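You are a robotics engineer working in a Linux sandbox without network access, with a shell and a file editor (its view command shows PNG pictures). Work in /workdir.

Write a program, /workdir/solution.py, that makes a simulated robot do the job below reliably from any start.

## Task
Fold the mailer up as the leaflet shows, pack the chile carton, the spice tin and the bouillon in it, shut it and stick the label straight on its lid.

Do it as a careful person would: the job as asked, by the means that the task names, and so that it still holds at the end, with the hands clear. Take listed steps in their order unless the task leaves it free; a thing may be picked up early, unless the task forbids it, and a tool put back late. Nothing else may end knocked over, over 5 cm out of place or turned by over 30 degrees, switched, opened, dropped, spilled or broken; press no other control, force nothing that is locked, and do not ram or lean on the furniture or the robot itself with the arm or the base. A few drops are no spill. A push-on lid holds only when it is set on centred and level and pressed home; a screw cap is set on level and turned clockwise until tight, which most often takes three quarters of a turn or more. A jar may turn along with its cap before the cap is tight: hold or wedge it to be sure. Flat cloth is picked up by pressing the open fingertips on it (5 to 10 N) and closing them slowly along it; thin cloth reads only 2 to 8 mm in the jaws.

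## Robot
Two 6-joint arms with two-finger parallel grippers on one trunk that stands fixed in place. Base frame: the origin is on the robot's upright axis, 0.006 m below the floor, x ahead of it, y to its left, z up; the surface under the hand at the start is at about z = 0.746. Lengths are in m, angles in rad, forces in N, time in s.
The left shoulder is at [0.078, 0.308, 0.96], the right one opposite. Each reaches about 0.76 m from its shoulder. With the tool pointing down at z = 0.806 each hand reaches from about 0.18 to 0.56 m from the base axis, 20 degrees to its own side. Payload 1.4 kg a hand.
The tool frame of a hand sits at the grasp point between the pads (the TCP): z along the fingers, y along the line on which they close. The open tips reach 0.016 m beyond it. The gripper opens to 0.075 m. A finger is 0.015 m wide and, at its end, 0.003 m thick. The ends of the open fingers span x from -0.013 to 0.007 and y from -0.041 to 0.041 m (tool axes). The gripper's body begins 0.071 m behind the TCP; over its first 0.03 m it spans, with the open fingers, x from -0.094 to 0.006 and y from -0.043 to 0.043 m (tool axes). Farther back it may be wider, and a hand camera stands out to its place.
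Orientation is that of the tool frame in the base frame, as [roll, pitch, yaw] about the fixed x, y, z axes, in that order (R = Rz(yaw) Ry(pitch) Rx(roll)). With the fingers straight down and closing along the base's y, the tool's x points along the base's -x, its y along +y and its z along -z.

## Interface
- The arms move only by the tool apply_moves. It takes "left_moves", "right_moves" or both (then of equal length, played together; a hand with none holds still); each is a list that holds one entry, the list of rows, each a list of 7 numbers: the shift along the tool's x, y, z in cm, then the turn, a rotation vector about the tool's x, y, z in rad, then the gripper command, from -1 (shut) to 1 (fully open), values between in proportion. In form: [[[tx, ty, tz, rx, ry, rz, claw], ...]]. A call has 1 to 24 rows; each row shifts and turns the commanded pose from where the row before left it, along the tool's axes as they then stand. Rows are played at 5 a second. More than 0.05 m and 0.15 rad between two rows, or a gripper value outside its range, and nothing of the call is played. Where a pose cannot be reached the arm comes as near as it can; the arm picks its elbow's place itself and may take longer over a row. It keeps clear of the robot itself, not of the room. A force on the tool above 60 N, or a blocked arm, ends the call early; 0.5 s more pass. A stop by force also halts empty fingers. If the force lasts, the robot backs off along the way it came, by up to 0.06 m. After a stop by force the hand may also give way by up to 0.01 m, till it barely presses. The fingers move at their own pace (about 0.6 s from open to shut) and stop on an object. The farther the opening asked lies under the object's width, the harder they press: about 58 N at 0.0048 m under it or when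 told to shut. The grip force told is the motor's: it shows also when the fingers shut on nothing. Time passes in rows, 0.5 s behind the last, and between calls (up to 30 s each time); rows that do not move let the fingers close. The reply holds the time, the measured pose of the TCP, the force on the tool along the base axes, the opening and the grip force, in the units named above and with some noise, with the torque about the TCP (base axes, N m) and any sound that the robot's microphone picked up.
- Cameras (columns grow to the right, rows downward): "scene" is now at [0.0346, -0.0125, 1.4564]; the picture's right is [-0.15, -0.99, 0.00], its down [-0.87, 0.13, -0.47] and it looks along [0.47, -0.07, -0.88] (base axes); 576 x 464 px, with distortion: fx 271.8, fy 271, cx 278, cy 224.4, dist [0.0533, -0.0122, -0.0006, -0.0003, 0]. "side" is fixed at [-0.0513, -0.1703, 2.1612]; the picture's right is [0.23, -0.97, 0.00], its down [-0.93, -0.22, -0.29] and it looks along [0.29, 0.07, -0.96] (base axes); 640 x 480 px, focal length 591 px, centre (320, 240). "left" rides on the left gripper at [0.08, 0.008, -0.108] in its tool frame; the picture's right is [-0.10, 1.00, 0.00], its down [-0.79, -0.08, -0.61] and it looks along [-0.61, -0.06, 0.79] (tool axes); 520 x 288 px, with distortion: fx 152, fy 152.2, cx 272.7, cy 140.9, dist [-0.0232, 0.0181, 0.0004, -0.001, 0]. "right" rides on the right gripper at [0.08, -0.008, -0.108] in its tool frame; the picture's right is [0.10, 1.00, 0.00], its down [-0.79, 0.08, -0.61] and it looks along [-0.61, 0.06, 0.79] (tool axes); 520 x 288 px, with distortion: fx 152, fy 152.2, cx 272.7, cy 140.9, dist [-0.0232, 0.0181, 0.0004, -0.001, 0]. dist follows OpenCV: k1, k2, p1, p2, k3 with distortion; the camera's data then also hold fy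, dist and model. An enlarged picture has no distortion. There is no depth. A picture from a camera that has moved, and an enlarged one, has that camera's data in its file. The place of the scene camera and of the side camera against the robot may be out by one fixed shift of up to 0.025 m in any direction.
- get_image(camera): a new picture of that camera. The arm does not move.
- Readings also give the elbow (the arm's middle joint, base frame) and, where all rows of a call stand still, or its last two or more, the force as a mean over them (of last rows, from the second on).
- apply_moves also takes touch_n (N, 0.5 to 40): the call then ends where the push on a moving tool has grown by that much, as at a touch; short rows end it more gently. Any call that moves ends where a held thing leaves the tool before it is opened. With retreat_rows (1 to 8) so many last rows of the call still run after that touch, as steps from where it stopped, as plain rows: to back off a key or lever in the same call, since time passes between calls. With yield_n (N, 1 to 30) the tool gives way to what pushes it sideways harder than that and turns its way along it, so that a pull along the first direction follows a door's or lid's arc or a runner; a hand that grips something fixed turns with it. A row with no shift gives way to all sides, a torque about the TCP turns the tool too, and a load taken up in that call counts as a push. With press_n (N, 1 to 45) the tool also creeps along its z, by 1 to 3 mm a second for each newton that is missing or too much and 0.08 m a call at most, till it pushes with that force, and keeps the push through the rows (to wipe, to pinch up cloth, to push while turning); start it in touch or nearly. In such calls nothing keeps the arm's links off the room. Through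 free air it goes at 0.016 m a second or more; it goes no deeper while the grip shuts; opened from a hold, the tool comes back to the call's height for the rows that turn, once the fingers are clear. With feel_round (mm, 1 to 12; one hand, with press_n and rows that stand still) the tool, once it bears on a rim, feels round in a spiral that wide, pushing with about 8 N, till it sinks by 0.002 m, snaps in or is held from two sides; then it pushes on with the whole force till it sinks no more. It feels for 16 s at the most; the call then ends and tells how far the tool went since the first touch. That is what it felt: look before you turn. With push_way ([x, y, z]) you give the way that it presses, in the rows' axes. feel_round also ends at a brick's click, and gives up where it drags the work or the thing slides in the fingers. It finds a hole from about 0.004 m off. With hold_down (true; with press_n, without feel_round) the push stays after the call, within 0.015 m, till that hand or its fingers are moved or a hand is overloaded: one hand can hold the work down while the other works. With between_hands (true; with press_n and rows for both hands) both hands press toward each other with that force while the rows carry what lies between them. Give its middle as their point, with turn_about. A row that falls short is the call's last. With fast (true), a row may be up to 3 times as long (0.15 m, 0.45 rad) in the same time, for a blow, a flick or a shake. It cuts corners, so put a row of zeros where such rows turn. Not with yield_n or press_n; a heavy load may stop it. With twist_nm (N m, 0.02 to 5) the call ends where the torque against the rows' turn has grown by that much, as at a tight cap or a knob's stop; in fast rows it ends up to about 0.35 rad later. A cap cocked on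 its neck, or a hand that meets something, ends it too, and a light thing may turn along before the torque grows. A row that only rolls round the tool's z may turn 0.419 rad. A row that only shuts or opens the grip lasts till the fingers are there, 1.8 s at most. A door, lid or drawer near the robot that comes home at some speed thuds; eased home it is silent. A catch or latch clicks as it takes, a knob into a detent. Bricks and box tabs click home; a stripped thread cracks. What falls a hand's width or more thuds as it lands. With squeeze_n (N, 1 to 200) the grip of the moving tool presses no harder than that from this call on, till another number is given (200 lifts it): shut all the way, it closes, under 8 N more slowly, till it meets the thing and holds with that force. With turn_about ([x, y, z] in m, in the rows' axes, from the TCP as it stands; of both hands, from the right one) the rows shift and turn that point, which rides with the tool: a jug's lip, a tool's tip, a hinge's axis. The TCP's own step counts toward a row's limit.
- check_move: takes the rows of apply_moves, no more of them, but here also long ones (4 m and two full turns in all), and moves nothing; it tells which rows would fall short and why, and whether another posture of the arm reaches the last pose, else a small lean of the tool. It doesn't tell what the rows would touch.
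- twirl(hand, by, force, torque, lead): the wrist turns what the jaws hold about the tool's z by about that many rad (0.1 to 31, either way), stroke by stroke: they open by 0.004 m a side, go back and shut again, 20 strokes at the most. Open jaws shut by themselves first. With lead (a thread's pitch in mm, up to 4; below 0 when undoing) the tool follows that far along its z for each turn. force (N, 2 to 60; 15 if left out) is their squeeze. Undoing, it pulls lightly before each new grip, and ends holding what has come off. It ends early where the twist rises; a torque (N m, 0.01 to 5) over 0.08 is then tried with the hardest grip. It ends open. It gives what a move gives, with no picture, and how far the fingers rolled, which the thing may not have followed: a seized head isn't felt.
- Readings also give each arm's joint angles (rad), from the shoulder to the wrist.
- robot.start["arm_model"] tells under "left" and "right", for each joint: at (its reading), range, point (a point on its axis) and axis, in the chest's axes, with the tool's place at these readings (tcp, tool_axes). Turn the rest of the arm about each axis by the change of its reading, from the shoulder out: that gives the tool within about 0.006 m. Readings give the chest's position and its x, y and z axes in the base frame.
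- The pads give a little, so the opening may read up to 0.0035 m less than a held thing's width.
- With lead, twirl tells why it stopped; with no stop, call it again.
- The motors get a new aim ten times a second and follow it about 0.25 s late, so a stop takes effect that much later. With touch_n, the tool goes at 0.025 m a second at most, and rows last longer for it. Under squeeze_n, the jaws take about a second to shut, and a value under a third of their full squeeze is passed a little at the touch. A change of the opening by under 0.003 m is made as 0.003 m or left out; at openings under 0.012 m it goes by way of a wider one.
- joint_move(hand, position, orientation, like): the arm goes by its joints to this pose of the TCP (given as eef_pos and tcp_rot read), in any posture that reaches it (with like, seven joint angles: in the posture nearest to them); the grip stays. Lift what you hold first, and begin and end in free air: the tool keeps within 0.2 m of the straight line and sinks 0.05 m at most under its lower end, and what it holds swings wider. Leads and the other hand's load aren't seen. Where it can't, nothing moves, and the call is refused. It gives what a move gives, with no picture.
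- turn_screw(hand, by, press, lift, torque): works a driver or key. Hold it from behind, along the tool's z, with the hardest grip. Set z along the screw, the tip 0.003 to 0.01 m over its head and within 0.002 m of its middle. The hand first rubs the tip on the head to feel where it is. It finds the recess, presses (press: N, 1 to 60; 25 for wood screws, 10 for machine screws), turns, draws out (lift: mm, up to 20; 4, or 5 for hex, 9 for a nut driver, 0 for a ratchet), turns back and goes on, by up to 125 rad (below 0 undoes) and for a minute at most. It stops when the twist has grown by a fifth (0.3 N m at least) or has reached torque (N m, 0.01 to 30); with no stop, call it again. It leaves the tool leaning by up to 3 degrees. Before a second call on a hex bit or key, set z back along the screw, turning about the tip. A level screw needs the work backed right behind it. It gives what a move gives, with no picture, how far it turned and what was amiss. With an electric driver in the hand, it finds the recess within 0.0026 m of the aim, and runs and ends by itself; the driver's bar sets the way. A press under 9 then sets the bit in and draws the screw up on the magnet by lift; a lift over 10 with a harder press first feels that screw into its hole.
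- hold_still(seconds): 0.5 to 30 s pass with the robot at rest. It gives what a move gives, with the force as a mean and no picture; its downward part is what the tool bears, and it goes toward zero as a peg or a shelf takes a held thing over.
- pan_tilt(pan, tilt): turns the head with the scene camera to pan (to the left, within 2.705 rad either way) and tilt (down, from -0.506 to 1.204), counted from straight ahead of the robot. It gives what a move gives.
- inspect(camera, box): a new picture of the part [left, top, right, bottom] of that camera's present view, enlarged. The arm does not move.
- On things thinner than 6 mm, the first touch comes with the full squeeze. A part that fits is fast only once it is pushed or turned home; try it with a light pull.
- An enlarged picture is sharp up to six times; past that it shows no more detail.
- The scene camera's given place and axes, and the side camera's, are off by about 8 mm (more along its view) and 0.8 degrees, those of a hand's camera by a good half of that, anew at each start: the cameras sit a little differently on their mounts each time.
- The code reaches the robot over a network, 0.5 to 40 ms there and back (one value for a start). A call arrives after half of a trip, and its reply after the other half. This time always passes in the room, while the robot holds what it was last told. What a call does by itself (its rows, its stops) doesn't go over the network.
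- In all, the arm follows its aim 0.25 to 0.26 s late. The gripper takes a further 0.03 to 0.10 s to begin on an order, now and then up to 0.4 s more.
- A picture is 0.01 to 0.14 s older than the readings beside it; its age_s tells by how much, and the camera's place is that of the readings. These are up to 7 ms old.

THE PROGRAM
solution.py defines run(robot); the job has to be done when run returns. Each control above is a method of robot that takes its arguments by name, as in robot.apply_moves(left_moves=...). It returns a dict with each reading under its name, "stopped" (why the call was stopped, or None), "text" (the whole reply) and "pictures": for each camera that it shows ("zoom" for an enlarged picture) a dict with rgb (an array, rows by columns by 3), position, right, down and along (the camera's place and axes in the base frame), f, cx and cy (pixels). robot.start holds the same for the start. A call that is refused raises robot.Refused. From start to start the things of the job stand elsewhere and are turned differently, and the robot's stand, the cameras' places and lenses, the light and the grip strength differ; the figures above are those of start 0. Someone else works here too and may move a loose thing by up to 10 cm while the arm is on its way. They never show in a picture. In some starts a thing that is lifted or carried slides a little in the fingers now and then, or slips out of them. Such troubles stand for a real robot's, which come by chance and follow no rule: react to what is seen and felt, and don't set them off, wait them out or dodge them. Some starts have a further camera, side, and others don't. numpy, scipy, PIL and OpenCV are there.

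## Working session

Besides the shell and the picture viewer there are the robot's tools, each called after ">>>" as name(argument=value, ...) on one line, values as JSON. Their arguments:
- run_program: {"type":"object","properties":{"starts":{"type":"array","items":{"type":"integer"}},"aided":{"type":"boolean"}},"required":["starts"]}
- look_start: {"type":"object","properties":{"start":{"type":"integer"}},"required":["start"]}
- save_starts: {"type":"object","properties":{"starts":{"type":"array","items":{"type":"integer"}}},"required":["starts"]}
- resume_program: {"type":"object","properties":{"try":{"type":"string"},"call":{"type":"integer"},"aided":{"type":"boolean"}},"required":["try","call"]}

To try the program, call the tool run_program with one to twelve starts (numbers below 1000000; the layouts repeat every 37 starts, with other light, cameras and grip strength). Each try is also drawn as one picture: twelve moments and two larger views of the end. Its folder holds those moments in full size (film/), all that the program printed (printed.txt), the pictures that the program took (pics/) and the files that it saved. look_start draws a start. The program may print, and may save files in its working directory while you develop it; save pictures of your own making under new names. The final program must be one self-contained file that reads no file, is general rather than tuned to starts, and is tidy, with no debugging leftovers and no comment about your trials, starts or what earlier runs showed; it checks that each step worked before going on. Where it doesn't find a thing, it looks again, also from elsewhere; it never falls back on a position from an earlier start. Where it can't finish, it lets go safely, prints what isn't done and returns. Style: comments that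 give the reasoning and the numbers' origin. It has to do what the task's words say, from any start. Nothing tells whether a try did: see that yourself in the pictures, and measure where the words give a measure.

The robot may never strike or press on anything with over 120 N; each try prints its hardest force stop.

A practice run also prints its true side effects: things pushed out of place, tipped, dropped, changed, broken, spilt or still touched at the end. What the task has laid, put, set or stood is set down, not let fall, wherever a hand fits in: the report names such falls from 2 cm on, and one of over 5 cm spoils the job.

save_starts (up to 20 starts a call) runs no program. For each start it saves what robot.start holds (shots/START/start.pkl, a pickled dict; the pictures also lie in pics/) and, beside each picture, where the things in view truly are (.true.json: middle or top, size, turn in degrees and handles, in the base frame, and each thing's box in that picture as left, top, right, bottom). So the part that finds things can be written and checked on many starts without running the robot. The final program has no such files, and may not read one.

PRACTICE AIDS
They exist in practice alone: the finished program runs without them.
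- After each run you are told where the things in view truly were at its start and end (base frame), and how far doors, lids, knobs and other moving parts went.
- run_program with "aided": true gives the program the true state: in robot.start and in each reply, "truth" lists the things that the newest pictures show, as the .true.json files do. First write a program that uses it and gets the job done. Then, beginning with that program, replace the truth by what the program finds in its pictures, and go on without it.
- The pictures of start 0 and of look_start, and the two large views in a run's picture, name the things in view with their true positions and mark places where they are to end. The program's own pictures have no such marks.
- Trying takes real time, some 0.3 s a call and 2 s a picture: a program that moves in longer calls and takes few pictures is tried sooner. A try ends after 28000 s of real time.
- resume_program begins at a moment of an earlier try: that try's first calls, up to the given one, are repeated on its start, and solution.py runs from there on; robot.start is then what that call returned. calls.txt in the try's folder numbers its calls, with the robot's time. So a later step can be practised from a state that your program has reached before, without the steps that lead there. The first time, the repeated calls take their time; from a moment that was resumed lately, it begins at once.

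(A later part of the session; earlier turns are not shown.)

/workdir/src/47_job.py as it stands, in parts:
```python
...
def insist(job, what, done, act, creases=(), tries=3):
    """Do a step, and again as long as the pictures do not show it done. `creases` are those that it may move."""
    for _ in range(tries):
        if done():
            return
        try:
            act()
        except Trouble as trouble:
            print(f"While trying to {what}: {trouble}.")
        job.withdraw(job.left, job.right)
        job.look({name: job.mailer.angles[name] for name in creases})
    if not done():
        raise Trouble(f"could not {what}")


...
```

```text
truly, at the start (base frame, m): mailer middle [0.257, 0.107, 0.747], turned -87.0 degrees; chile carton middle [0.297, 0.568, 0.754], turned -107.0 degrees; mailer inside top [0.261, 0.107, 0.748], turned -87.0 degrees; spice tin middle [0.222, 0.402, 0.754], turned -86.0 degrees; bouillon middle [0.3, -0.209, 0.753], turned 1.0 degrees; label middle [0.448, -0.101, 0.821], turned -102.0 degrees; mailer left inner wall middle [0.247, 0.311, 0.747], turned to 0.0 degrees (shut 90.0, open 0.0); mailer left wall top middle [0.249, 0.277, 0.747], turned to 0.0 degrees (shut 90.0, open 0.0); mailer left outer wall middle [0.251, 0.242, 0.747], turned to 0.0 degrees (shut 90.0, open 0.0); mailer left back ear middle [0.347, 0.241, 0.747], turned to 0.0 degrees (shut 90.0, open 0.0); mailer left front ear middle [0.154, 0.232, 0.747], turned to -0.0 degrees (shut 90.0, open 0.0); mailer left lid wing middle [0.447, 0.232, 0.747], turned to 0.0 degrees (shut 90.0, open 0.0); mailer back wall middle [0.355, 0.112, 0.747], turned to -0.0 degrees (shut 90.0, open 0.0); mailer front wall middle [0.159, 0.102, 0.747], turned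 to 0.0 degrees (shut 90.0, open 0.0); mailer right inner wall middle [0.267, -0.097, 0.747], turned to 0.0 degrees (shut 90.0, open 0.0); label feeder middle [0.481, -0.108, 0.783], turned -102.0 degrees
truly, at the end (base frame, m): mailer middle [0.408, 0.137, 0.747], turned -89.0 degrees; chile carton middle [0.412, 0.195, 0.757], turned -178.0 degrees; mailer inside top [0.412, 0.137, 0.748], turned -89.0 degrees; spice tin middle [0.415, 0.141, 0.757], turned 1.0 degrees; bouillon middle [0.421, 0.085, 0.756], turned 1.0 degrees; label middle [0.411, 0.115, 0.809], turned -90.0 degrees; mailer left wall top middle [0.407, 0.237, 0.811], turned to 80.4 degrees (shut 90.0, open 0.0); mailer left front ear middle [0.37, 0.237, 0.777], turned to 89.6 degrees (shut 90.0, open 0.0); mailer left outer wall middle [0.407, 0.241, 0.779], turned to 89.6 degrees (shut 90.0, open 0.0); mailer left lid wing middle [0.407, 0.228, 0.784], turned to 92.2 degrees (shut 90.0, open 0.0); mailer left inner wall middle [0.407, 0.234, 0.78], turned to 98.9 degrees (shut 90.0, open 0.0); mailer left back ear middle [0.443, 0.238, 0.777], turned to 89.6 degrees (shut 90.0, open 0.0); mailer front wall middle [0.341, 0.136, 0.778], turned to 89.6 degrees (shut 90.0, open 0.0); mailer lid middle [0.409, 0.137, 0.808], turned to 91.2 degrees (shut 90.0, open 0.0); mailer tuck flap middle [0.344, 0.136, 0.777], turned to 88.3 degrees (shut 90.0, open 0.0); mailer back wall middle [0.474, 0.138, 0.779], turned to 90.8 degrees (shut 90.0, open 0.0)
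truly, parts that move: mailer left inner wall turns from 90 (shut) to 0 (open) degrees: 0 at the start, -2 to 108.8 on the way, 98.9 at the end; mailer left wall top turns from 90 (shut) to 0 (open) degrees: 0 at the start, 0 to 98.2 on the way, 80.4 at the end; mailer left outer wall turns from 90 (shut) to 0 (open) degrees: 0 at the start, 0 to 90.8 on the way, 89.6 at the end; mailer left back ear turns from 90 (shut) to 0 (open) degrees: 0 at the start, -19.4 to 156.5 on the way, 89.6 at the end; mailer left front ear turns from 90 (shut) to 0 (open) degrees: -0 at the start, -8.9 to 168.5 on the way, 89.6 at the end; mailer left lid wing turns from 90 (shut) to 0 (open) degrees: 0 at the start, 0 to 158 on the way, 92.2 at the end; mailer back wall turns from 90 (shut) to 0 (open) degrees: -0 at the start, -0 to 98.6 on the way, 90.8 at the end; mailer front wall turns from 90 (shut) to 0 (open) degrees: 0 at the start, 0 to 139.1 on the way, 89.6 at the end

start 137: the program ran to its end; ended at 1658 s after 883 calls; force stops 0; side effects: none; picture: runs/108_start137/film.png
truly, at the start (base frame, m): mailer middle [0.365, -0.021, 0.74], turned -47.0 degrees; chile carton middle [0.57, 0.318, 0.748], turned 170.0 degrees; mailer inside top [0.368, -0.019, 0.742], turned -47.0 degrees; spice tin middle [0.334, 0.288, 0.747], turned 146.0 degrees; bouillon middle [0.266, -0.206, 0.747], turned 60.0 degrees; label middle [0.242, -0.361, 0.814], turned -98.0 degrees; mailer left back ear middle [0.348, 0.14, 0.74], turned to 0.0 degrees (shut 90.0, open 0.0); mailer left lid wing middle [0.43, 0.197, 0.74], turned to 0.0 degrees (shut 90.0, open 0.0); mailer left outer wall middle [0.273, 0.078, 0.74], turned to 0.0 degrees (shut 90.0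, open 0.0); mailer left wall top middle [0.25, 0.103, 0.74], turned to 0.0 degrees (shut 90.0, open 0.0); mailer left inner wall middle [0.226, 0.128, 0.74], turned to 0.0 degrees (shut 90.0, open 0.0); mailer back wall middle [0.437, 0.046, 0.74], turned to -0.0 degrees (shut 90.0, open 0.0); mailer lid middle [0.508, 0.111, 0.74], turned to 0.0 degrees (shut 90.0, open 0.0); mailer front wall middle [0.294, -0.088, 0.74], turned to 0.0 degrees (shut 90.0, open 0.0); mailer right front ear middle [0.383, -0.182, 0.74], turned to -0.0 degrees (shut 90.0, open 0.0); mailer left front ear middle [0.206, 0.008, 0.74], turned to -0.0 degrees (shut 90.0, open 0.0)
truly, at the end (base frame, m): mailer middle [0.389, 0.008, 0.74], turned -88.0 degrees; chile carton middle [0.393, 0.062, 0.751], turned -178.0 degrees; mailer inside top [0.393, 0.008, 0.742], turned -88.0 degrees; spice tin middle [0.398, 0.008, 0.75], turned 180.0 degrees; bouillon middle [0.394, -0.051, 0.75], turned 2.0 degrees; label middle [0.395, -0.008, 0.803], turned -87.0 degrees; label feeder middle [0.302, -0.378, 0.776], turned -111.0 degrees; mailer right wall top middle [0.393, -0.092, 0.804], turned to 78.3 degrees (shut 90.0, open 0.0); mailer left wall top middle [0.385, 0.108, 0.804], turned to 81.3 degrees (shut 90.0, open 0.0); mailer left front ear middle [0.349, 0.106, 0.771], turned to 89.6 degrees (shut 90.0, open 0.0); mailer left outer wall middle [0.385, 0.111, 0.772], turned to 89.6 degrees (shut 90.0, open 0.0); mailer right outer wall middle [0.394, -0.096, 0.772], turned to 89.7 degrees (shut 90.0, open 0.0); mailer right inner wall middle [0.393, -0.088, 0.774], turned to 100.9 degrees (shut 90.0, open 0.0); mailer left inner wall middle [0.386, 0.104, 0.773], turned to 98.0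 degrees (shut 90.0, open 0.0); mailer right lid wing middle [0.393, -0.084, 0.777], turned to 89.4 degrees (shut 90.0, open 0.0); mailer left lid wing middle [0.385, 0.099, 0.777], turned to 91.9 degrees (shut 90.0, open 0.0)
truly, parts that move: mailer left back ear turns from 90 (shut) to 0 (open) degrees: 0 at the start, -17.7 to 156 on the way, 89.6 at the end; mailer left lid wing turns from 90 (shut) to 0 (open) degrees: 0 at the start, 0 to 155.2 on the way, 91.9 at the end; mailer left outer wall turns from 90 (shut) to 0 (open) degrees: 0 at the start, -0.4 to 90.4 on the way, 89.6 at the end; mailer left wall top turns from 90 (shut) to 0 (open) degrees: 0 at the start, 0 to 98.3 on the way, 81.3 at the end; mailer left inner wall turns from 90 (shut) to 0 (open) degrees: 0 at the start, 0 to 107.8 on the way, 98 at the end; mailer back wall turns from 90 (shut) to 0 (open) degrees: -0 at the start, -0 to 143.8 on the way, 91.2 at the end; mailer lid turns from 90 (shut) to 0 (open) degrees: 0 at the start, -12.7 to 91 on the way, 90.9 at the end; mailer front wall turns from 90 (shut) to 0 (open) degrees: 0 at the start, 0 to 142.5 on the way, 89.2 at the end

start 174: the program ran to its end; ended at 1472 s after 780 calls; force stops 0; side effects: none; picture: runs/108_start174/film.png
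truly, at the start (base frame, m): mailer middle [0.365, -0.021, 0.74], turned -47.0 degrees; chile carton middle [0.57, 0.318, 0.748], turned 170.0 degrees; mailer inside top [0.368, -0.019, 0.742], turned -47.0 degrees; spice tin middle [0.334, 0.288, 0.747], turned 146.0 degrees; bouillon middle [0.266, -0.206, 0.747], turned 60.0 degrees; label middle [0.242, -0.361, 0.814], turned -98.0 degrees; mailer front wall middle [0.294, -0.088, 0.74], turned to 0.0 degrees (shut 90.0, open 0.0); mailer right front ear middle [0.383, -0.182, 0.74], turned to -0.0 degrees (shut 90.0, open 0.0); mailer right outer wall middle [0.457, -0.12, 0.74], turned to 0.0 degrees (shut 90.0, open 0.0); mailer left front ear middle [0.206, 0.008, 0.74], turned to -0.0 degrees (shut 90.0, open 0.0); mailer right wall top middle [0.481, -0.146, 0.74], turned to 0.0 degrees (shut 90.0, open 0.0); mailer left wall top middle [0.25, 0.103, 0.74], turned to 0.0 degrees (shut 90.0, open 0.0); mailer left inner wall middle [0.226, 0.128, 0.74], turned to 0.0 degrees (shut 90.0, open 0.0); mailer left outer wall middle [0.273, 0.078, 0.74], turned to 0.0 degrees (shut 90.0, open 0.0); mailer right inner wall middle [0.504, -0.171, 0.74], turned to 0.0 degrees (shut 90.0, open 0.0); mailer back wall middle [0.437, 0.046, 0.74], turned to -0.0 degrees (shut 90.0, open 0.0)
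truly, at the end (base frame, m): mailer middle [0.385, 0.007, 0.74], turned -87.0 degrees; chile carton middle [0.392, 0.065, 0.751], turned -176.0 degrees; mailer inside top [0.389, 0.007, 0.742], turned -87.0 degrees; spice tin middle [0.395, 0.009, 0.75], turned -180.0 degrees; bouillon middle [0.395, -0.05, 0.75], turned -179.0 degrees; label middle [0.391, -0.016, 0.803], turned -87.0 degrees; label feeder middle [0.308, -0.377, 0.776], turned -112.0 degrees; mailer left wall top middle [0.38, 0.107, 0.804], turned to 80.6 degrees (shut 90.0, open 0.0); mailer right wall top middle [0.39, -0.094, 0.804], turned to 81.1 degrees (shut 90.0, open 0.0); mailer left front ear middle [0.343, 0.105, 0.771], turned to 89.6 degrees (shut 90.0, open 0.0); mailer right front ear middle [0.353, -0.095, 0.771], turned to 89.6 degrees (shut 90.0, open 0.0); mailer left outer wall middle [0.38, 0.11, 0.772], turned to 89.6 degrees (shut 90.0, open 0.0); mailer right outer wall middle [0.39, -0.097, 0.772], turned to 89.6 degrees (shut 90.0, open 0.0); mailer left inner wall middle [0.38, 0.103, 0.773], turned to 98.6 degrees (shut 90.0, open 0.0); mailer left lid wing middle [0.38, 0.099, 0.777], turned to 89.1 degrees (shut 90.0, open 0.0); mailer right inner wall middle [0.39, -0.09, 0.773], turned to 98.2 degrees (shut 90.0, open 0.0)
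truly, parts that move: mailer front wall turns from 90 (shut) to 0 (open) degrees: 0 at the start, 0 to 141.6 on the way, 89.7 at the end; mailer right front ear turns from 90 (shut) to 0 (open) degrees: -0 at the start, -14.1 to 157.6 on the way, 89.6 at the end; mailer right outer wall turns from 90 (shut) to 0 (open) degrees: 0 at the start, -0.1 to 90.4 on the way, 89.6 at the end; mailer left front ear turns from 90 (shut) to 0 (open) degrees: -0 at the start, -14.1 to 165.9 on the way, 89.6 at the end; mailer right wall top turns from 90 (shut) to 0 (open) degrees: 0 at the start, 0 to 97.7 on the way, 81.1 at the end; mailer left wall top turns from 90 (shut) to 0 (open) degrees: 0 at the start, 0 to 98.2 on the way, 80.6 at the end; mailer left inner wall turns from 90 (shut) to 0 (open) degrees: 0 at the start, 0 to 108.6 on the way, 98.6 at the end; mailer left outer wall turns from 90 (shut) to 0 (open) degrees: 0 at the start, -0.9 to 90.4 on the way, 89.6 at the end

start 136: the program ran to its end; ended at 1882 s after 1048 calls; force stops 0; side effects: none; picture: runs/108_start136/film.png
truly, at the start (base frame, m): mailer middle [0.301, 0.156, 0.737], turned -76.0 degrees; chile carton middle [0.51, 0.419, 0.744], turned 38.0 degrees; mailer inside top [0.305, 0.157, 0.738], turned -76.0 degrees; spice tin middle [0.313, 0.478, 0.744], turned 11.0 degrees; bouillon middle [0.412, -0.332, 0.743], turned -95.0 degrees; label middle [0.545, -0.155, 0.81], turned -40.0 degrees; mailer left back ear middle [0.365, 0.305, 0.737], turned to 0.0 degrees (shut 90.0, open 0.0); mailer left outer wall middle [0.27, 0.287, 0.737], turned to 0.0 degrees (shut 90.0, open 0.0); mailer back wall middle [0.397, 0.179, 0.737], turned to -0.0 degrees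 (shut 90.0, open 0.0); mailer left wall top middle [0.262, 0.321, 0.737], turned to 0.0 degrees (shut 90.0, open 0.0); mailer left inner wall middle [0.254, 0.354, 0.737], turned to 0.0 degrees (shut 90.0, open 0.0); mailer left lid wing middle [0.465, 0.314, 0.737], turned to 0.0 degrees (shut 90.0, open 0.0); mailer lid middle [0.491, 0.201, 0.737], turned to -0.0 degrees (shut 90.0, open 0.0); mailer left front ear middle [0.177, 0.259, 0.737], turned to -0.0 degrees (shut 90.0, open 0.0); mailer front wall middle [0.206, 0.133, 0.737], turned to 0.0 degrees (shut 90.0, open 0.0); mailer right back ear middle [0.426, 0.052, 0.737], turned to 0.0 degrees (shut 90.0, open 0.0)
truly, at the end (base frame, m): mailer middle [0.383, 0.058, 0.737], turned -93.0 degrees; chile carton middle [0.39, 0.112, 0.747], turned -3.0 degrees; mailer inside top [0.387, 0.058, 0.738], turned -93.0 degrees; spice tin middle [0.397, 0.059, 0.747], turned -5.0 degrees; bouillon middle [0.386, -0.002, 0.746], turned 177.0 degrees; label middle [0.386, 0.037, 0.799], turned -92.0 degrees; mailer left wall top middle [0.388, 0.158, 0.8], turned to 81.9 degrees (shut 90.0, open 0.0); mailer left front ear middle [0.351, 0.16, 0.767], turned to 89.6 degrees (shut 90.0, open 0.0); mailer left outer wall middle [0.388, 0.161, 0.769], turned to 89.6 degrees (shut 90.0, open 0.0); mailer left inner wall middle [0.387, 0.154, 0.77], turned to 97.4 degrees (shut 90.0, open 0.0); mailer left lid wing middle [0.387, 0.15, 0.774], turned to 89.1 degrees (shut 90.0, open 0.0); mailer left back ear middle [0.424, 0.156, 0.767], turned to 89.6 degrees (shut 90.0, open 0.0); mailer lid middle [0.383, 0.058, 0.797], turned to 91.2 degrees (shut 90.0, open 0.0); mailer front wall middle [0.316, 0.061, 0.768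], turned to 89.6 degrees (shut 90.0, open 0.0); mailer tuck flap middle [0.319, 0.061, 0.767], turned to 88.3 degrees (shut 90.0, open 0.0); mailer right wall top middle [0.378, -0.042, 0.8], turned to 80.0 degrees (shut 90.0, open 0.0)
truly, parts that move: mailer left back ear turns from 90 (shut) to 0 (open) degrees: 0 at the start, -10.5 to 148.5 on the way, 89.6 at the end; mailer left outer wall turns from 90 (shut) to 0 (open) degrees: 0 at the start, -0.1 to 90.3 on the way, 89.6 at the end; mailer back wall turns from 90 (shut) to 0 (open) degrees: -0 at the start, -0 to 95.5 on the way, 90.8 at the end; mailer left wall top turns from 90 (shut) to 0 (open) degrees: 0 at the start, 0 to 93 on the way, 81.9 at the end; mailer left inner wall turns from 90 (shut) to 0 (open) degrees: 0 at the start, 0 to 109.1 on the way, 97.4 at the end; mailer left lid wing turns from 90 (shut) to 0 (open) degrees: 0 at the start, 0 to 153.3 on the way, 89.1 at the end; mailer lid turns from 90 (shut) to 0 (open) degrees: -0 at the start, -13.5 to 91.3 on the way, 91.2 at the end; mailer left front ear turns from 90 (shut) to 0 (open) degrees: -0 at the start, -14.3 to 171.8 on the way, 89.6 at the end

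start 173: the program ran to its end; ended at 2098 s after 1181 calls; force stops 0; side effects: none; picture: runs/108_start173/film.png
truly, at the start (base frame, m): mailer middle [0.301, 0.156, 0.737], turned -76.0 degrees; chile carton middle [0.51, 0.419, 0.744], turned 38.0 degrees; mailer inside top [0.305, 0.157, 0.738], turned -76.0 degrees; spice tin middle [0.313, 0.478, 0.744], turned 11.0 degrees; bouillon middle [0.412, -0.332, 0.743], turned -95.0 degrees; label middle [0.545, -0.155, 0.81], turned -40.0 degrees; mailer left outer wall middle [0.27, 0.287, 0.737], turned to 0.0 degrees (shut 90.0, open 0.0); mailer left back ear middle [0.365, 0.305, 0.737], turned to 0.0 degrees (shut 90.0, open 0.0); mailer left wall top middle [0.262, 0.321, 0.737], turned to 0.0 degrees (shut 90.0, open 0.0); mailer back wall middle [0.397, 0.179, 0.737], turned to -0.0 degrees (shut 90.0, open 0.0); mailer left inner wall middle [0.254, 0.354, 0.737], turned to 0.0 degrees (shut 90.0, open 0.0); mailer left front ear middle [0.177, 0.259, 0.737], turned to -0.0 degrees (shut 90.0, open 0.0); mailer front wall middle [0.206, 0.133, 0.737], turned to 0.0 degrees (shut 90.0, open 0.0); mailer left lid wing middle [0.465, 0.314, 0.737], turned to 0.0 degrees (shut 90.0, open 0.0); mailer lid middle [0.491, 0.201, 0.737], turned to -0.0 degrees (shut 90.0, open 0.0); mailer right outer wall middle [0.333, 0.025, 0.737], turned to 0.0 degrees (shut 90.0, open 0.0)
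truly, at the end (base frame, m): mailer middle [0.369, 0.042, 0.737], turned -92.0 degrees; chile carton middle [0.383, 0.097, 0.747], turned -2.0 degrees; mailer inside top [0.373, 0.042, 0.738], turned -92.0 degrees; spice tin middle [0.376, 0.045, 0.747], turned -2.0 degrees; bouillon middle [0.374, -0.013, 0.746], turned -2.0 degrees; label middle [0.372, 0.021, 0.799], turned -93.0 degrees; mailer left wall top middle [0.372, 0.142, 0.8], turned to 80.1 degrees (shut 90.0, open 0.0); mailer left front ear middle [0.336, 0.143, 0.767], turned to 89.6 degrees (shut 90.0, open 0.0); mailer left outer wall middle [0.373, 0.145, 0.769], turned to 89.6 degrees (shut 90.0, open 0.0); mailer left inner wall middle [0.372, 0.138, 0.77], turned to 99.1 degrees (shut 90.0, open 0.0); mailer left lid wing middle [0.372, 0.134, 0.774], turned to 89.4 degrees (shut 90.0, open 0.0); mailer left back ear middle [0.408, 0.14, 0.766], turned to 89.6 degrees (shut 90.0, open 0.0); mailer right wall top middle [0.365, -0.058, 0.8], turned to 80.4 degrees (shut 90.0, open 0.0); mailer right front ear middle [0.328, -0.057, 0.767], turned to 89.6 degrees (shut 90.0, open 0.0); mailer right outer wall middle [0.365, -0.062, 0.769], turned to 89.6 degrees (shut 90.0, open 0.0); mailer right inner wall middle [0.365, -0.055, 0.77], turned to 98.9 degrees (shut 90.0, open 0.0)
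truly, parts that move: mailer left outer wall turns from 90 (shut) to 0 (open) degrees: 0 at the start, -0.1 to 90.4 on the way, 89.6 at the end; mailer left back ear turns from 90 (shut) to 0 (open) degrees: 0 at the start, -25.6 to 152 on the way, 89.6 at the end; mailer left wall top turns from 90 (shut) to 0 (open) degrees: 0 at the start, 0 to 98.4 on the way, 80.1 at the end; mailer back wall turns from 90 (shut) to 0 (open) degrees: -0 at the start, -0 to 101.1 on the way, 91.1 at the end; mailer left inner wall turns from 90 (shut) to 0 (open) degrees: 0 at the start, 0 to 107.2 on the way, 99.1 at the end; mailer left front ear turns from 90 (shut) to 0 (open) degrees: -0 at the start, -12.6 to 171.7 on the way, 89.6 at the end; mailer front wall turns from 90 (shut) to 0 (open) degrees: 0 at the start, 0 to 140.9 on the way, 89.3 at the end; mailer left lid wing turns from 90 (shut) to 0 (open) degrees: 0 at the start, 0 to 149.8 on the way, 89.4 at the end

start 119: the program ran to its end; ended at 1885 s after 1111 calls; force stops 0; side effects: none; picture: runs/108_start119/film.png
truly, at the start (base frame, m): mailer middle [0.338, 0.047, 0.747], turned -93.0 degrees; chile carton middle [0.56, 0.255, 0.755], turned -10.0 degrees; mailer inside top [0.342, 0.047, 0.749], turned -93.0 degrees; spice tin middle [0.43, 0.36, 0.754], turned -42.0 degrees; bouillon middle [0.234, -0.297, 0.754], turned 14.0 degrees; label middle [0.494, -0.244, 0.821], turned -65.0 degrees; mailer left wall top middle [0.346, 0.217, 0.747], turned to 0.0 degrees (shut 90.0, open 0.0); mailer left outer wall middle [0.345, 0.182, 0.747], turned to 0.0 degrees (shut 90.0, open 0.0); mailer left inner wall middle [0.348, 0.251, 0.747], turned to 0.0 degrees (shut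 90.0, open 0.0); mailer left front ear middle [0.248, 0.181, 0.747], turned to -0.0 degrees (shut 90.0, open 0.0); mailer left back ear middle [0.441, 0.172, 0.747], turned to 0.0 degrees (shut 90.0, open 0.0); mailer right wall top middle [0.329, -0.123, 0.747], turned to 0.0 degrees (shut 90.0, open 0.0); mailer right outer wall middle [0.331, -0.088, 0.747], turned to 0.0 degrees (shut 90.0, open 0.0); mailer right inner wall middle [0.328, -0.157, 0.747], turned to 0.0 degrees (shut 90.0, open 0.0); mailer right front ear middle [0.235, -0.078, 0.747], turned to -0.0 degrees (shut 90.0, open 0.0); mailer right back ear middle [0.428, -0.088, 0.747], turned to 0.0 degrees (shut 90.0, open 0.0)
truly, at the end (base frame, m): mailer middle [0.372, 0.05, 0.747], turned -95.0 degrees; chile carton middle [0.38, 0.105, 0.758], turned -5.0 degrees; mailer inside top [0.376, 0.049, 0.749], turned -95.0 degrees; spice tin middle [0.38, 0.052, 0.757], turned -8.0 degrees; bouillon middle [0.373, -0.01, 0.757], turned -4.0 degrees; label middle [0.375, 0.03, 0.81], turned -95.0 degrees; mailer left wall top middle [0.381, 0.149, 0.811], turned to 80.0 degrees (shut 90.0, open 0.0); mailer left front ear middle [0.344, 0.153, 0.778], turned to 89.6 degrees (shut 90.0, open 0.0); mailer left outer wall middle [0.381, 0.153, 0.779], turned to 89.6 degrees (shut 90.0, open 0.0); mailer left inner wall middle [0.381, 0.146, 0.78], turned to 99.2 degrees (shut 90.0, open 0.0); mailer left lid wing middle [0.38, 0.142, 0.784], turned to 89.1 degrees (shut 90.0, open 0.0); mailer left back ear middle [0.417, 0.146, 0.777], turned to 89.6 degrees (shut 90.0, open 0.0); label feeder middle [0.524, -0.23, 0.783], turned -65.0 degrees; mailer lid middle [0.372, 0.05, 0.808], turned to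 91.1 degrees (shut 90.0, open 0.0); mailer front wall middle [0.305, 0.056, 0.778], turned to 89.5 degrees (shut 90.0, open 0.0); mailer tuck flap middle [0.308, 0.056, 0.777], turned to 88.5 degrees (shut 90.0, open 0.0)
truly, parts that move: mailer left wall top turns from 90 (shut) to 0 (open) degrees: 0 at the start, 0 to 99.3 on the way, 80 at the end; mailer left outer wall turns from 90 (shut) to 0 (open) degrees: 0 at the start, -0.1 to 90.4 on the way, 89.6 at the end; mailer left inner wall turns from 90 (shut) to 0 (open) degrees: 0 at the start, 0 to 110.6 on the way, 99.2 at the end; mailer left front ear turns from 90 (shut) to 0 (open) degrees: -0 at the start, -27.9 to 150.8 on the way, 89.6 at the end; mailer left back ear turns from 90 (shut) to 0 (open) degrees: 0 at the start, -11.7 to 155 on the way, 89.6 at the end; mailer right wall top turns from 90 (shut) to 0 (open) degrees: 0 at the start, 0 to 98.1 on the way, 80.5 at the end; mailer right outer wall turns from 90 (shut) to 0 (open) degrees: 0 at the start, -0.7 to 90.5 on the way, 89.6 at the end; mailer right inner wall turns from 90 (shut) to 0 (open) degrees: 0 at the start, 0 to 112.4 on the way, 98.8 at the end

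start 113: the program ran to its end; ended at 2283 s after 1272 calls; force stops 0; side effects: none; picture: runs/108_start113/film.png
truly, at the start (base frame, m): mailer middle [0.295, 0.038, 0.735], turned -84.0 degrees; chile carton middle [0.447, 0.318, 0.742], turned 68.0 degrees; mailer inside top [0.299, 0.039, 0.736], turned -84.0 degrees; spice tin middle [0.385, 0.435, 0.742], turned -30.0 degrees; bouillon middle [0.219, -0.286, 0.741], turned -83.0 degrees; label middle [0.351, -0.324, 0.809], turned -75.0 degrees; mailer left outer wall middle [0.281, 0.173, 0.735], turned to 0.0 degrees (shut 90.0, open 0.0); mailer left wall top middle [0.278, 0.207, 0.735], turned to 0.0 degrees (shut 90.0, open 0.0); mailer right outer wall middle [0.309, -0.096, 0.735], turned to 0.0 degrees (shut 90.0, open 0.0); mailer left back ear middle [0.378, 0.177, 0.735], turned to 0.0 degrees (shut 90.0, open 0.0); mailer right front ear middle [0.212, -0.101, 0.735], turned to -0.0 degrees (shut 90.0, open 0.0); mailer left inner wall middle [0.275, 0.242, 0.735], turned to 0.0 degrees (shut 90.0, open 0.0); mailer right wall top middle [0.312, -0.131, 0.735], turned to 0.0 degrees (shut 90.0, open 0.0); mailer front wall middle [0.198, 0.029, 0.735], turned to 0.0 degrees (shut 90.0, open 0.0); mailer left front ear middle [0.186, 0.158, 0.735], turned to -0.0 degrees (shut 90.0, open 0.0); mailer right inner wall middle [0.316, -0.165, 0.735], turned to 0.0 degrees (shut 90.0, open 0.0)
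truly, at the end (base frame, m): mailer middle [0.398, 0.08, 0.735], turned -91.0 degrees; chile carton middle [0.406, 0.132, 0.745], turned -2.0 degrees; mailer inside top [0.402, 0.08, 0.736], turned -91.0 degrees; spice tin middle [0.403, 0.077, 0.745], turned -2.0 degrees; bouillon middle [0.399, 0.02, 0.744], turned 178.0 degrees; label middle [0.405, 0.058, 0.798], turned -91.0 degrees; label feeder middle [0.383, -0.316, 0.771], turned -75.0 degrees; mailer left wall top middle [0.4, 0.18, 0.799], turned to 81.8 degrees (shut 90.0, open 0.0); mailer left front ear middle [0.363, 0.18, 0.766], turned to 89.6 degrees (shut 90.0, open 0.0); mailer left outer wall middle [0.4, 0.183, 0.767], turned to 89.6 degrees (shut 90.0, open 0.0); mailer left lid wing middle [0.4, 0.172, 0.772], turned to 89.7 degrees (shut 90.0, open 0.0); mailer left inner wall middle [0.4, 0.176, 0.768], turned to 97.5 degrees (shut 90.0, open 0.0); mailer left back ear middle [0.436, 0.179, 0.765], turned to 89.6 degrees (shut 90.0, open 0.0); mailer lid middle [0.399, 0.08, 0.796], turned to 91.1 degrees (shut 90.0, open 0.0); mailer front wall middle [0.332, 0.081, 0.766], turned to 89.5 degrees (shut 90.0, open 0.0); mailer tuck flap middle [0.335, 0.081, 0.765], turned to 88.5 degrees (shut 90.0, open 0.0)
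truly, parts that move: mailer left outer wall turns from 90 (shut) to 0 (open) degrees: 0 at the start, 0 to 90.4 on the way, 89.6 at the end; mailer left wall top turns from 90 (shut) to 0 (open) degrees: 0 at the start, 0 to 99 on the way, 81.8 at the end; mailer right outer wall turns from 90 (shut) to 0 (open) degrees: 0 at the start, -0.6 to 90.4 on the way, 89.6 at the end; mailer left back ear turns from 90 (shut) to 0 (open) degrees: 0 at the start, -26.8 to 156.1 on the way, 89.6 at the end; mailer right front ear turns from 90 (shut) to 0 (open) degrees: -0 at the start, -23.9 to 157.2 on the way, 89.6 at the end; mailer left inner wall turns from 90 (shut) to 0 (open) degrees: 0 at the start, 0 to 108.4 on the way, 97.5 at the end; mailer right wall top turns from 90 (shut) to 0 (open) degrees: 0 at the start, 0 to 98.3 on the way, 87.3 at the end; mailer front wall turns from 90 (shut) to 0 (open) degrees: 0 at the start, 0 to 144.9 on the way, 89.5 at the end

start 147: the program ran to its end; ended at 1353 s after 708 calls; force stops 0; side effects: none; picture: runs/108_start147/film.png
truly, at the start (base frame, m): mailer middle [0.363, 0.06, 0.742], turned -86.0 degrees; chile carton middle [0.309, 0.491, 0.75], turned 40.0 degrees; mailer inside top [0.367, 0.06, 0.744], turned -86.0 degrees; spice tin middle [0.334, 0.353, 0.749], turned -178.0 degrees; bouillon middle [0.344, -0.306, 0.749], turned -44.0 degrees; label middle [0.478, -0.368, 0.816], turned -69.0 degrees; mailer left outer wall middle [0.353, 0.194, 0.742], turned to 0.0 degrees (shut 90.0, open 0.0); mailer right front ear middle [0.276, -0.077, 0.742], turned to -0.0 degrees (shut 90.0, open 0.0); mailer left wall top middle [0.351, 0.229, 0.742], turned to 0.0 degrees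 (shut 90.0, open 0.0); mailer left inner wall middle [0.348, 0.263, 0.742], turned to 0.0 degrees (shut 90.0, open 0.0); mailer left front ear middle [0.257, 0.182, 0.742], turned to -0.0 degrees (shut 90.0, open 0.0); mailer left back ear middle [0.45, 0.196, 0.742], turned to 0.0 degrees (shut 90.0, open 0.0); mailer right outer wall middle [0.373, -0.075, 0.742], turned to 0.0 degrees (shut 90.0, open 0.0); mailer right wall top middle [0.376, -0.11, 0.742], turned to 0.0 degrees (shut 90.0, open 0.0); mailer front wall middle [0.266, 0.052, 0.742], turned to 0.0 degrees (shut 90.0, open 0.0); mailer right inner wall middle [0.378, -0.144, 0.742], turned to 0.0 degrees (shut 90.0, open 0.0)
truly, at the end (base frame, m): mailer middle [0.389, -0.003, 0.742], turned -89.0 degrees; chile carton middle [0.39, 0.053, 0.753], turned 0.0 degrees; mailer inside top [0.393, -0.003, 0.744], turned -89.0 degrees; spice tin middle [0.399, -0.001, 0.752], turned 178.0 degrees; bouillon middle [0.4, -0.06, 0.752], turned 0.0 degrees; label middle [0.392, -0.021, 0.805], turned -90.0 degrees; label feeder middle [0.509, -0.357, 0.778], turned -69.0 degrees; mailer right wall top middle [0.391, -0.103, 0.806], turned to 79.7 degrees (shut 90.0, open 0.0); mailer right outer wall middle [0.391, -0.107, 0.774], turned to 89.7 degrees (shut 90.0, open 0.0); mailer right inner wall middle [0.391, -0.1, 0.775], turned to 99.6 degrees (shut 90.0, open 0.0); mailer right lid wing middle [0.39, -0.094, 0.779], turned to 91.9 degrees (shut 90.0, open 0.0); mailer left wall top middle [0.387, 0.097, 0.806], turned to 79.6 degrees (shut 90.0, open 0.0); mailer right back ear middle [0.427, -0.103, 0.772], turned to 89.6 degrees (shut 90.0, open 0.0); mailer left front ear middle [0.35, 0.096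, 0.773], turned to 89.6 degrees (shut 90.0, open 0.0); mailer left outer wall middle [0.387, 0.1, 0.774], turned to 89.7 degrees (shut 90.0, open 0.0); mailer left inner wall middle [0.387, 0.093, 0.775], turned to 99.6 degrees (shut 90.0, open 0.0)
truly, parts that move: mailer left outer wall turns from 90 (shut) to 0 (open) degrees: 0 at the start, -0.4 to 90.4 on the way, 89.7 at the end; mailer right front ear turns from 90 (shut) to 0 (open) degrees: -0 at the start, -25.7 to 157.2 on the way, 89.6 at the end; mailer left wall top turns from 90 (shut) to 0 (open) degrees: 0 at the start, 0 to 98.2 on the way, 79.6 at the end; mailer left inner wall turns from 90 (shut) to 0 (open) degrees: 0 at the start, 0 to 110.1 on the way, 99.6 at the end; mailer left front ear turns from 90 (shut) to 0 (open) degrees: -0 at the start, -25.7 to 170.1 on the way, 89.6 at the end; mailer left back ear turns from 90 (shut) to 0 (open) degrees: 0 at the start, -20.1 to 154.3 on the way, 89.6 at the end; mailer right outer wall turns from 90 (shut) to 0 (open) degrees: 0 at the start, 0 to 90.4 on the way, 89.7 at the end; mailer right wall top turns from 90 (shut) to 0 (open) degrees: 0 at the start, 0 to 97.5 on the way, 79.7 at the end

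start 127: the program ran to its end; ended at 1396 s after 749 calls; force stops 0; side effects: none; picture: runs/108_start127/film.png
truly, at the start (base frame, m): mailer middle [0.371, 0.105, 0.735], turned -95.0 degrees; chile carton middle [0.434, 0.419, 0.743], turned -131.0 degrees; mailer inside top [0.375, 0.104, 0.737], turned -95.0 degrees; spice tin middle [0.624, 0.307, 0.742], turned 166.0 degrees; bouillon middle [0.426, -0.318, 0.742], turned 159.0 degrees; label middle [0.574, -0.254, 0.809], turned -108.0 degrees; mailer left wall top middle [0.385, 0.274, 0.735], turned to 0.0 degrees (shut 90.0, open 0.0); mailer left outer wall middle [0.382, 0.239, 0.735], turned to 0.0 degrees (shut 90.0, open 0.0); mailer left inner wall middle [0.388, 0.308, 0.735], turned to 0.0 degrees (shut 90.0, open 0.0); mailer left back ear middle [0.478, 0.226, 0.735], turned to 0.0 degrees (shut 90.0, open 0.0); mailer left front ear middle [0.285, 0.242, 0.735], turned to -0.0 degrees (shut 90.0, open 0.0); mailer right front ear middle [0.263, -0.016, 0.735], turned to -0.0 degrees (shut 90.0, open 0.0); mailer back wall middle [0.469, 0.097, 0.735], turned to -0.0 degrees (shut 90.0, open 0.0); mailer front wall middle [0.273, 0.113, 0.735], turned to 0.0 degrees (shut 90.0, open 0.0); mailer right wall top middle [0.356, -0.064, 0.735], turned to 0.0 degrees (shut 90.0, open 0.0); mailer right inner wall middle [0.354, -0.099, 0.735], turned to 0.0 degrees (shut 90.0, open 0.0)
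truly, at the end (base frame, m): mailer middle [0.381, 0.019, 0.735], turned -88.0 degrees; chile carton middle [0.391, 0.069, 0.746], turned 179.0 degrees; mailer inside top [0.385, 0.019, 0.737], turned -88.0 degrees; spice tin middle [0.39, 0.019, 0.745], turned 179.0 degrees; bouillon middle [0.389, -0.035, 0.745], turned -179.0 degrees; label middle [0.388, -0.008, 0.798], turned -90.0 degrees; mailer left wall top middle [0.378, 0.119, 0.799], turned to 81.2 degrees (shut 90.0, open 0.0); mailer left front ear middle [0.341, 0.118, 0.766], turned to 89.6 degrees (shut 90.0, open 0.0); mailer left outer wall middle [0.378, 0.122, 0.767], turned to 89.6 degrees (shut 90.0, open 0.0); mailer right wall top middle [0.384, -0.081, 0.799], turned to 79.9 degrees (shut 90.0, open 0.0); mailer left inner wall middle [0.378, 0.115, 0.768], turned to 98.0 degrees (shut 90.0, open 0.0); mailer left lid wing middle [0.378, 0.111, 0.772], turned to 89.1 degrees (shut 90.0, open 0.0); mailer right front ear middle [0.347, -0.082, 0.766], turned to 89.6 degrees (shut 90.0, open 0.0); mailer right outer wall middle [0.384, -0.085, 0.767], turned to 89.6 degrees (shut 90.0, open 0.0); mailer left back ear middle [0.414, 0.12, 0.765], turned to 89.6 degrees (shut 90.0, open 0.0); mailer right inner wall middle [0.384, -0.077, 0.769], turned to 99.4 degrees (shut 90.0, open 0.0)
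truly, parts that move: mailer left wall top turns from 90 (shut) to 0 (open) degrees: 0 at the start, 0 to 98.2 on the way, 81.2 at the end; mailer left outer wall turns from 90 (shut) to 0 (open) degrees: 0 at the start, -0.2 to 90.4 on the way, 89.6 at the end; mailer left inner wall turns from 90 (shut) to 0 (open) degrees: 0 at the start, 0 to 109.7 on the way, 98 at the end; mailer left back ear turns from 90 (shut) to 0 (open) degrees: 0 at the start, -13.6 to 151.5 on the way, 89.6 at the end; mailer left front ear turns from 90 (shut) to 0 (open) degrees: -0 at the start, -18.2 to 164.4 on the way, 89.6 at the end; mailer right front ear turns from 90 (shut) to 0 (open) degrees: -0 at the start, -18.2 to 158.2 on the way, 89.6 at the end; mailer back wall turns from 90 (shut) to 0 (open) degrees: -0 at the start, -0 to 142.4 on the way, 91.1 at the end; mailer front wall turns from 90 (shut) to 0 (open) degrees: 0 at the start, 0 to 142.9 on the way, 89.3 at the end
```

```bash
cd /workdir; for d in runs/108_start*; do echo "--- ${d#runs/108_} clicks: $(grep -o 'heard: .*' $d/log.txt | tr '\n' ';' | sed 's/heard: //g')"; grep "^>>\|^FAIL" $d/log.txt | grep -v "run ahead" | sed 's/While trying to//' | cut -c1-130 | uniq -c | head -8; done
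```

```text
--- start113 clicks: click, click;click, click;
      2 >>  move the chile carton out of the way: the chile carton has moved.
      1 >>  pack the bouillon: the fingers have missed the bouillon.
      1 >>  pack the bouillon: the bouillon has stayed behind.
      4 >>  pack the bouillon: the fingers have missed the bouillon.
      1 >> Trying once more: could not pack the bouillon.
      4 >>  pack the bouillon: the fingers have missed the bouillon.
--- start119 clicks: click, click;click, click;
      1 >>  bring the mailer within reach: the mailer has moved.
      1 >>  pack the chile carton: the chile carton has moved.
      1 >>  pack the chile carton: the fingers have missed the chile carton.
      1 >>  pack the chile carton: the chile carton has moved.
      1 >>  pack the chile carton: the fingers have missed the chile carton.
      2 >>  pack the chile carton: the chile carton has moved.
      1 >>  pack the chile carton: the fingers have missed the chile carton.
      1 >> Trying once more: could not pack the chile carton.
--- start127 clicks: click, click;click, click;
--- start136 clicks: click, click;click, click;
      1 >>  fold the front wall: something is in the holding hand's way.
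--- start137 clicks: click, click;click, click;
--- start144 clicks: click, click;click, click;
      1 >>  move the spice tin out of the way: out of reach.
      1 >>  move the chile carton out of the way: the chile carton has moved.
      1 >>  fold the front wall: out of reach.
--- start147 clicks: click, click;click, click;
      1 >>  pack the chile carton: the chile carton has moved.
--- start173 clicks: click, click;click, click;
      1 >>  move the chile carton out of the way: the chile carton has stayed behind.
--- start174 clicks: click, click;click, click;
--- start181 clicks: click, click;click, click;
      8 >>  fold the front wall: that is out of reach.
      1 >>  fold the front wall: out of reach.
--- start218 clicks: click, click;click, click;
      8 >>  fold the front wall: that is out of reach.
      1 >> Trying once more: could not fold the front wall.
      1 >>  pack the chile carton: the chile carton has moved.
--- start255 clicks: click, click;click, click;
```

```bash
cd /workdir; grep -n "Rt[0-9]\|Ri[0-9]\|heard" runs/108_start113/log.txt | sed 's/ \(CAR\|TIN\|BOU\)[0-9,/-]*//g' | cut -c1-150 | tail -22; grep -n "^def side_roll" -A62 src/50_fold.py | cut -c1-170
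```

```text
51:155 slide_blank l-215,-12,10 e5,1,1 f-4,0,-2 w39.9/2 r218,-12,11 e2,-2,0 f5,-1,-2 w34.3/2 | MAI297,34,735/-85/0 Lo2.0 Ro2.4 Rt1.1
114:242 start_back_wall r42,-72,77 e9,0,-6 f-2,2,0 w2.7/28 | MAI409,89,771/-91/11 F83 Ro3.4 Ri1.0
135:276 attempt l-165,79,127 e2,-4,-4 f2,-2,1 | B98 lid2.0 Lbe-12 Rbe-12 Rt2.1
174:347 play r218,-3,14 e7,0,-4 f3,-2,1 | MAI419,95,758/-91/9 Ro-0.6 Rt0.5
175:348 play l-62,-69,32 e-2,-10,-3 f-8,-1,22 w2.2/34 r202,-3,37 e2,-4,-1 f2,2,-1 | MAI405,103,735/-91/0 F89 Lo0.8 Ro20 Rt10 Ri9
176:350 play r186,-3,121 e-2,-1,1 f0,0,-1 | Ro48 Rt1.3 Ri1.4
180:360 look 0.99 Ri3+2
181:362 roll_and_lock r86,-8,66 e-2,-1,-4 f2,-1,2 | Ro89 Rt75 Ri13
182:363 roll_and_lock r89,-8,13 e-3,1,3 f3,-2,4 | Rt98 Ri53
183:364 squeeze r100,-8,12 e-6,6,8 f-1,1,-7 w18.1/52 | MAI406,103,737/-90/1 Rt80 Ri89
184:365 squeeze r100,-8,12 e-4,7,17 f5,-4,-3 w8.7/56 | MAI407,104,742/-89/3 Lo3.0 Rt71 Ri109
189:!! 370 squeeze heard: click, click
190:370 squeeze r100,-8,12 e6,-6,-1 f0,0,24 w9.2/12 | Rt80 Ri100
195:379 look 0.98 Ri179-63
253:!! 450 squeeze heard: click, click
609:881 hold r100,0,66 e1,-7,-1 f5,-4,20 | Rt87 Ri93
360:def side_roll(job, arm):
361-    """Roll an inner wall over the ears with the inner finger; the outer one comes down behind the outer wall."""
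362-    mailer = job.mailer
363-
364-    def make(y, back):
365-        def finger(x, z, out, opening, which):
366-            rot = leaning(arm, out, back)
367-            return mailer.hand((arm.sign * x, y, z), rot, (0, np.sign(rot[0, 1]) * arm.sign * which * opening / 2, 0))
368-
369-        def over(outer, rolled, load=1.0, off=0):
370-            (x, z), heading = on_inner_wall(outer, rolled, np.interp(rolled, (110, 156), (46, 56)))
371-            x, z = np.add((x, z), polar(off, heading - 90))
372-            opening = min(np.interp(heading, (100, 150), (30, 72)), np.interp(heading, (180, 215), (122 if fresh else 107, 107)) - x * (heading > 140))
373-            # At last the outer finger takes the sideways part of the push.
374-            sideways, upward = polar(load * np.interp(rolled, (0, 40, 180), (0, 2.5, 3.5)), heading + 90)
375-            return Step(finger(x, z, np.interp(heading, (100, 180, 240), (30, 15, 3)), opening, -1),
376-                        mailer.way((arm.sign * min(sideways, 0), 0, upward)), opening * MM, 2, side_folds(arm, outer, rolled))
377-
378-        def behind(outer):
379-            x, z = np.add((103.3, 0), polar(54, outer - 3))
380-            return Step(finger(x, z, 42, 56, 1), NO_PUSH, 0.056, 2, side_folds(arm, outer, rolled))
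381-
382-        outer, top, inner = (mailer.angles[name] for name in side_folds(arm, 0, 0))
383-        rolled = top + inner
384-        fresh = rolled < 45
385-        if fresh:
386-            steps = [over(outer, rolled, 0, 20), over(outer, rolled, 0, 3), over((outer + 90) / 2, rolled + 15, 0.7)]
387-        else:       # it has sprung open again, and would now run into the ears if the outer wall were not set up first
388-            steps = [behind(angle) for angle in np.linspace(outer - 12, 92, 4)]
389-        steps += [over(90, angle) for angle in np.linspace(max(rolled, 30), 156, 8)]
390-        return steps + [Step(finger(100, z, 0, 0, 0), -force * EZ, 0.03, 3, side_folds(arm, 90, 180)) for z, force in ((12, 0), (12, 34 if fold.tries else 26), (90, 0
391-
392-    # Unless the tabs are in their slots, the outer wall springs back to about 50 degrees.
393-    touch = dict.fromkeys([*side_folds(arm, 0, 0), arm.side + " front ear", arm.side + " back ear"], 80)
394-    fold, clicks = Fold(arm, make, touch, side_folds(arm, 90, 180), 80, y=(-5, -30, 10), back=(15, 0, 30)), job.hands.clicks + 2
395-    fold.play = lambda job, arm, steps: roll_and_lock(job, arm, steps, clicks)
396-    fold.secure = lambda: job.hands.clicks >= clicks or fold.tries >= 3
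397-    return fold
398-
399-
400-def roll_and_lock(job, arm, steps, clicks):
401-    """`clicks` is how many will have been heard once both tabs are home."""
402-    def squeeze(step, force):
403-        if job.hands.move({arm: step}, rest=5, squeeze_n=force):     # the robot may take the layers' snapping together for a loss
404-            job.hands.move({arm: step}, rest=5)
405-
406-    *rolling, low, pressed, high = steps
407-    arm.holding = True
408-    job.move(arm, rolling[:-4], rest=0)
409-    job.move(arm, rolling[-4:], rest=0, touch_n=35)
410-    if arm.pose[2, 3] > arm.goal[2, 3] + 0.03:
411-        raise Trouble("the inner wall has caught on an ear")
412-    # The tabs jam on the floor 20 mm short of their slots. Pulling up and rocking the hand lifts them along.
413-    for out in (6, -4, 9, -6, 12, -6, 12):
414-        squeeze(Step(frame(turn(job.mailer.way(EY), arm.sign * out * DEG) @ low.pose[:3, :3], low.pose[:3, 3]), 11 * EZ, 0, 3), 200)
415-        if arm.width < 0.0112:      # three layers of card
416-            # The inner wall gets the most of a downward push just as the loosening grip begins to slip.
417-            for force in (200, 30, 22, 16, 12, 9):
418-                if job.hands.clicks < clicks:
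419-                    squeeze(Step(pressed.pose, pressed.push, rows=3), force)
420-            break
421-    job.move(arm, [Step(low.pose, NO_PUSH, rows=5), *(Step(step.pose, opening=arm.width + 0.02, rows=3) for step in (low, high))])
422-    arm.holding = False
```

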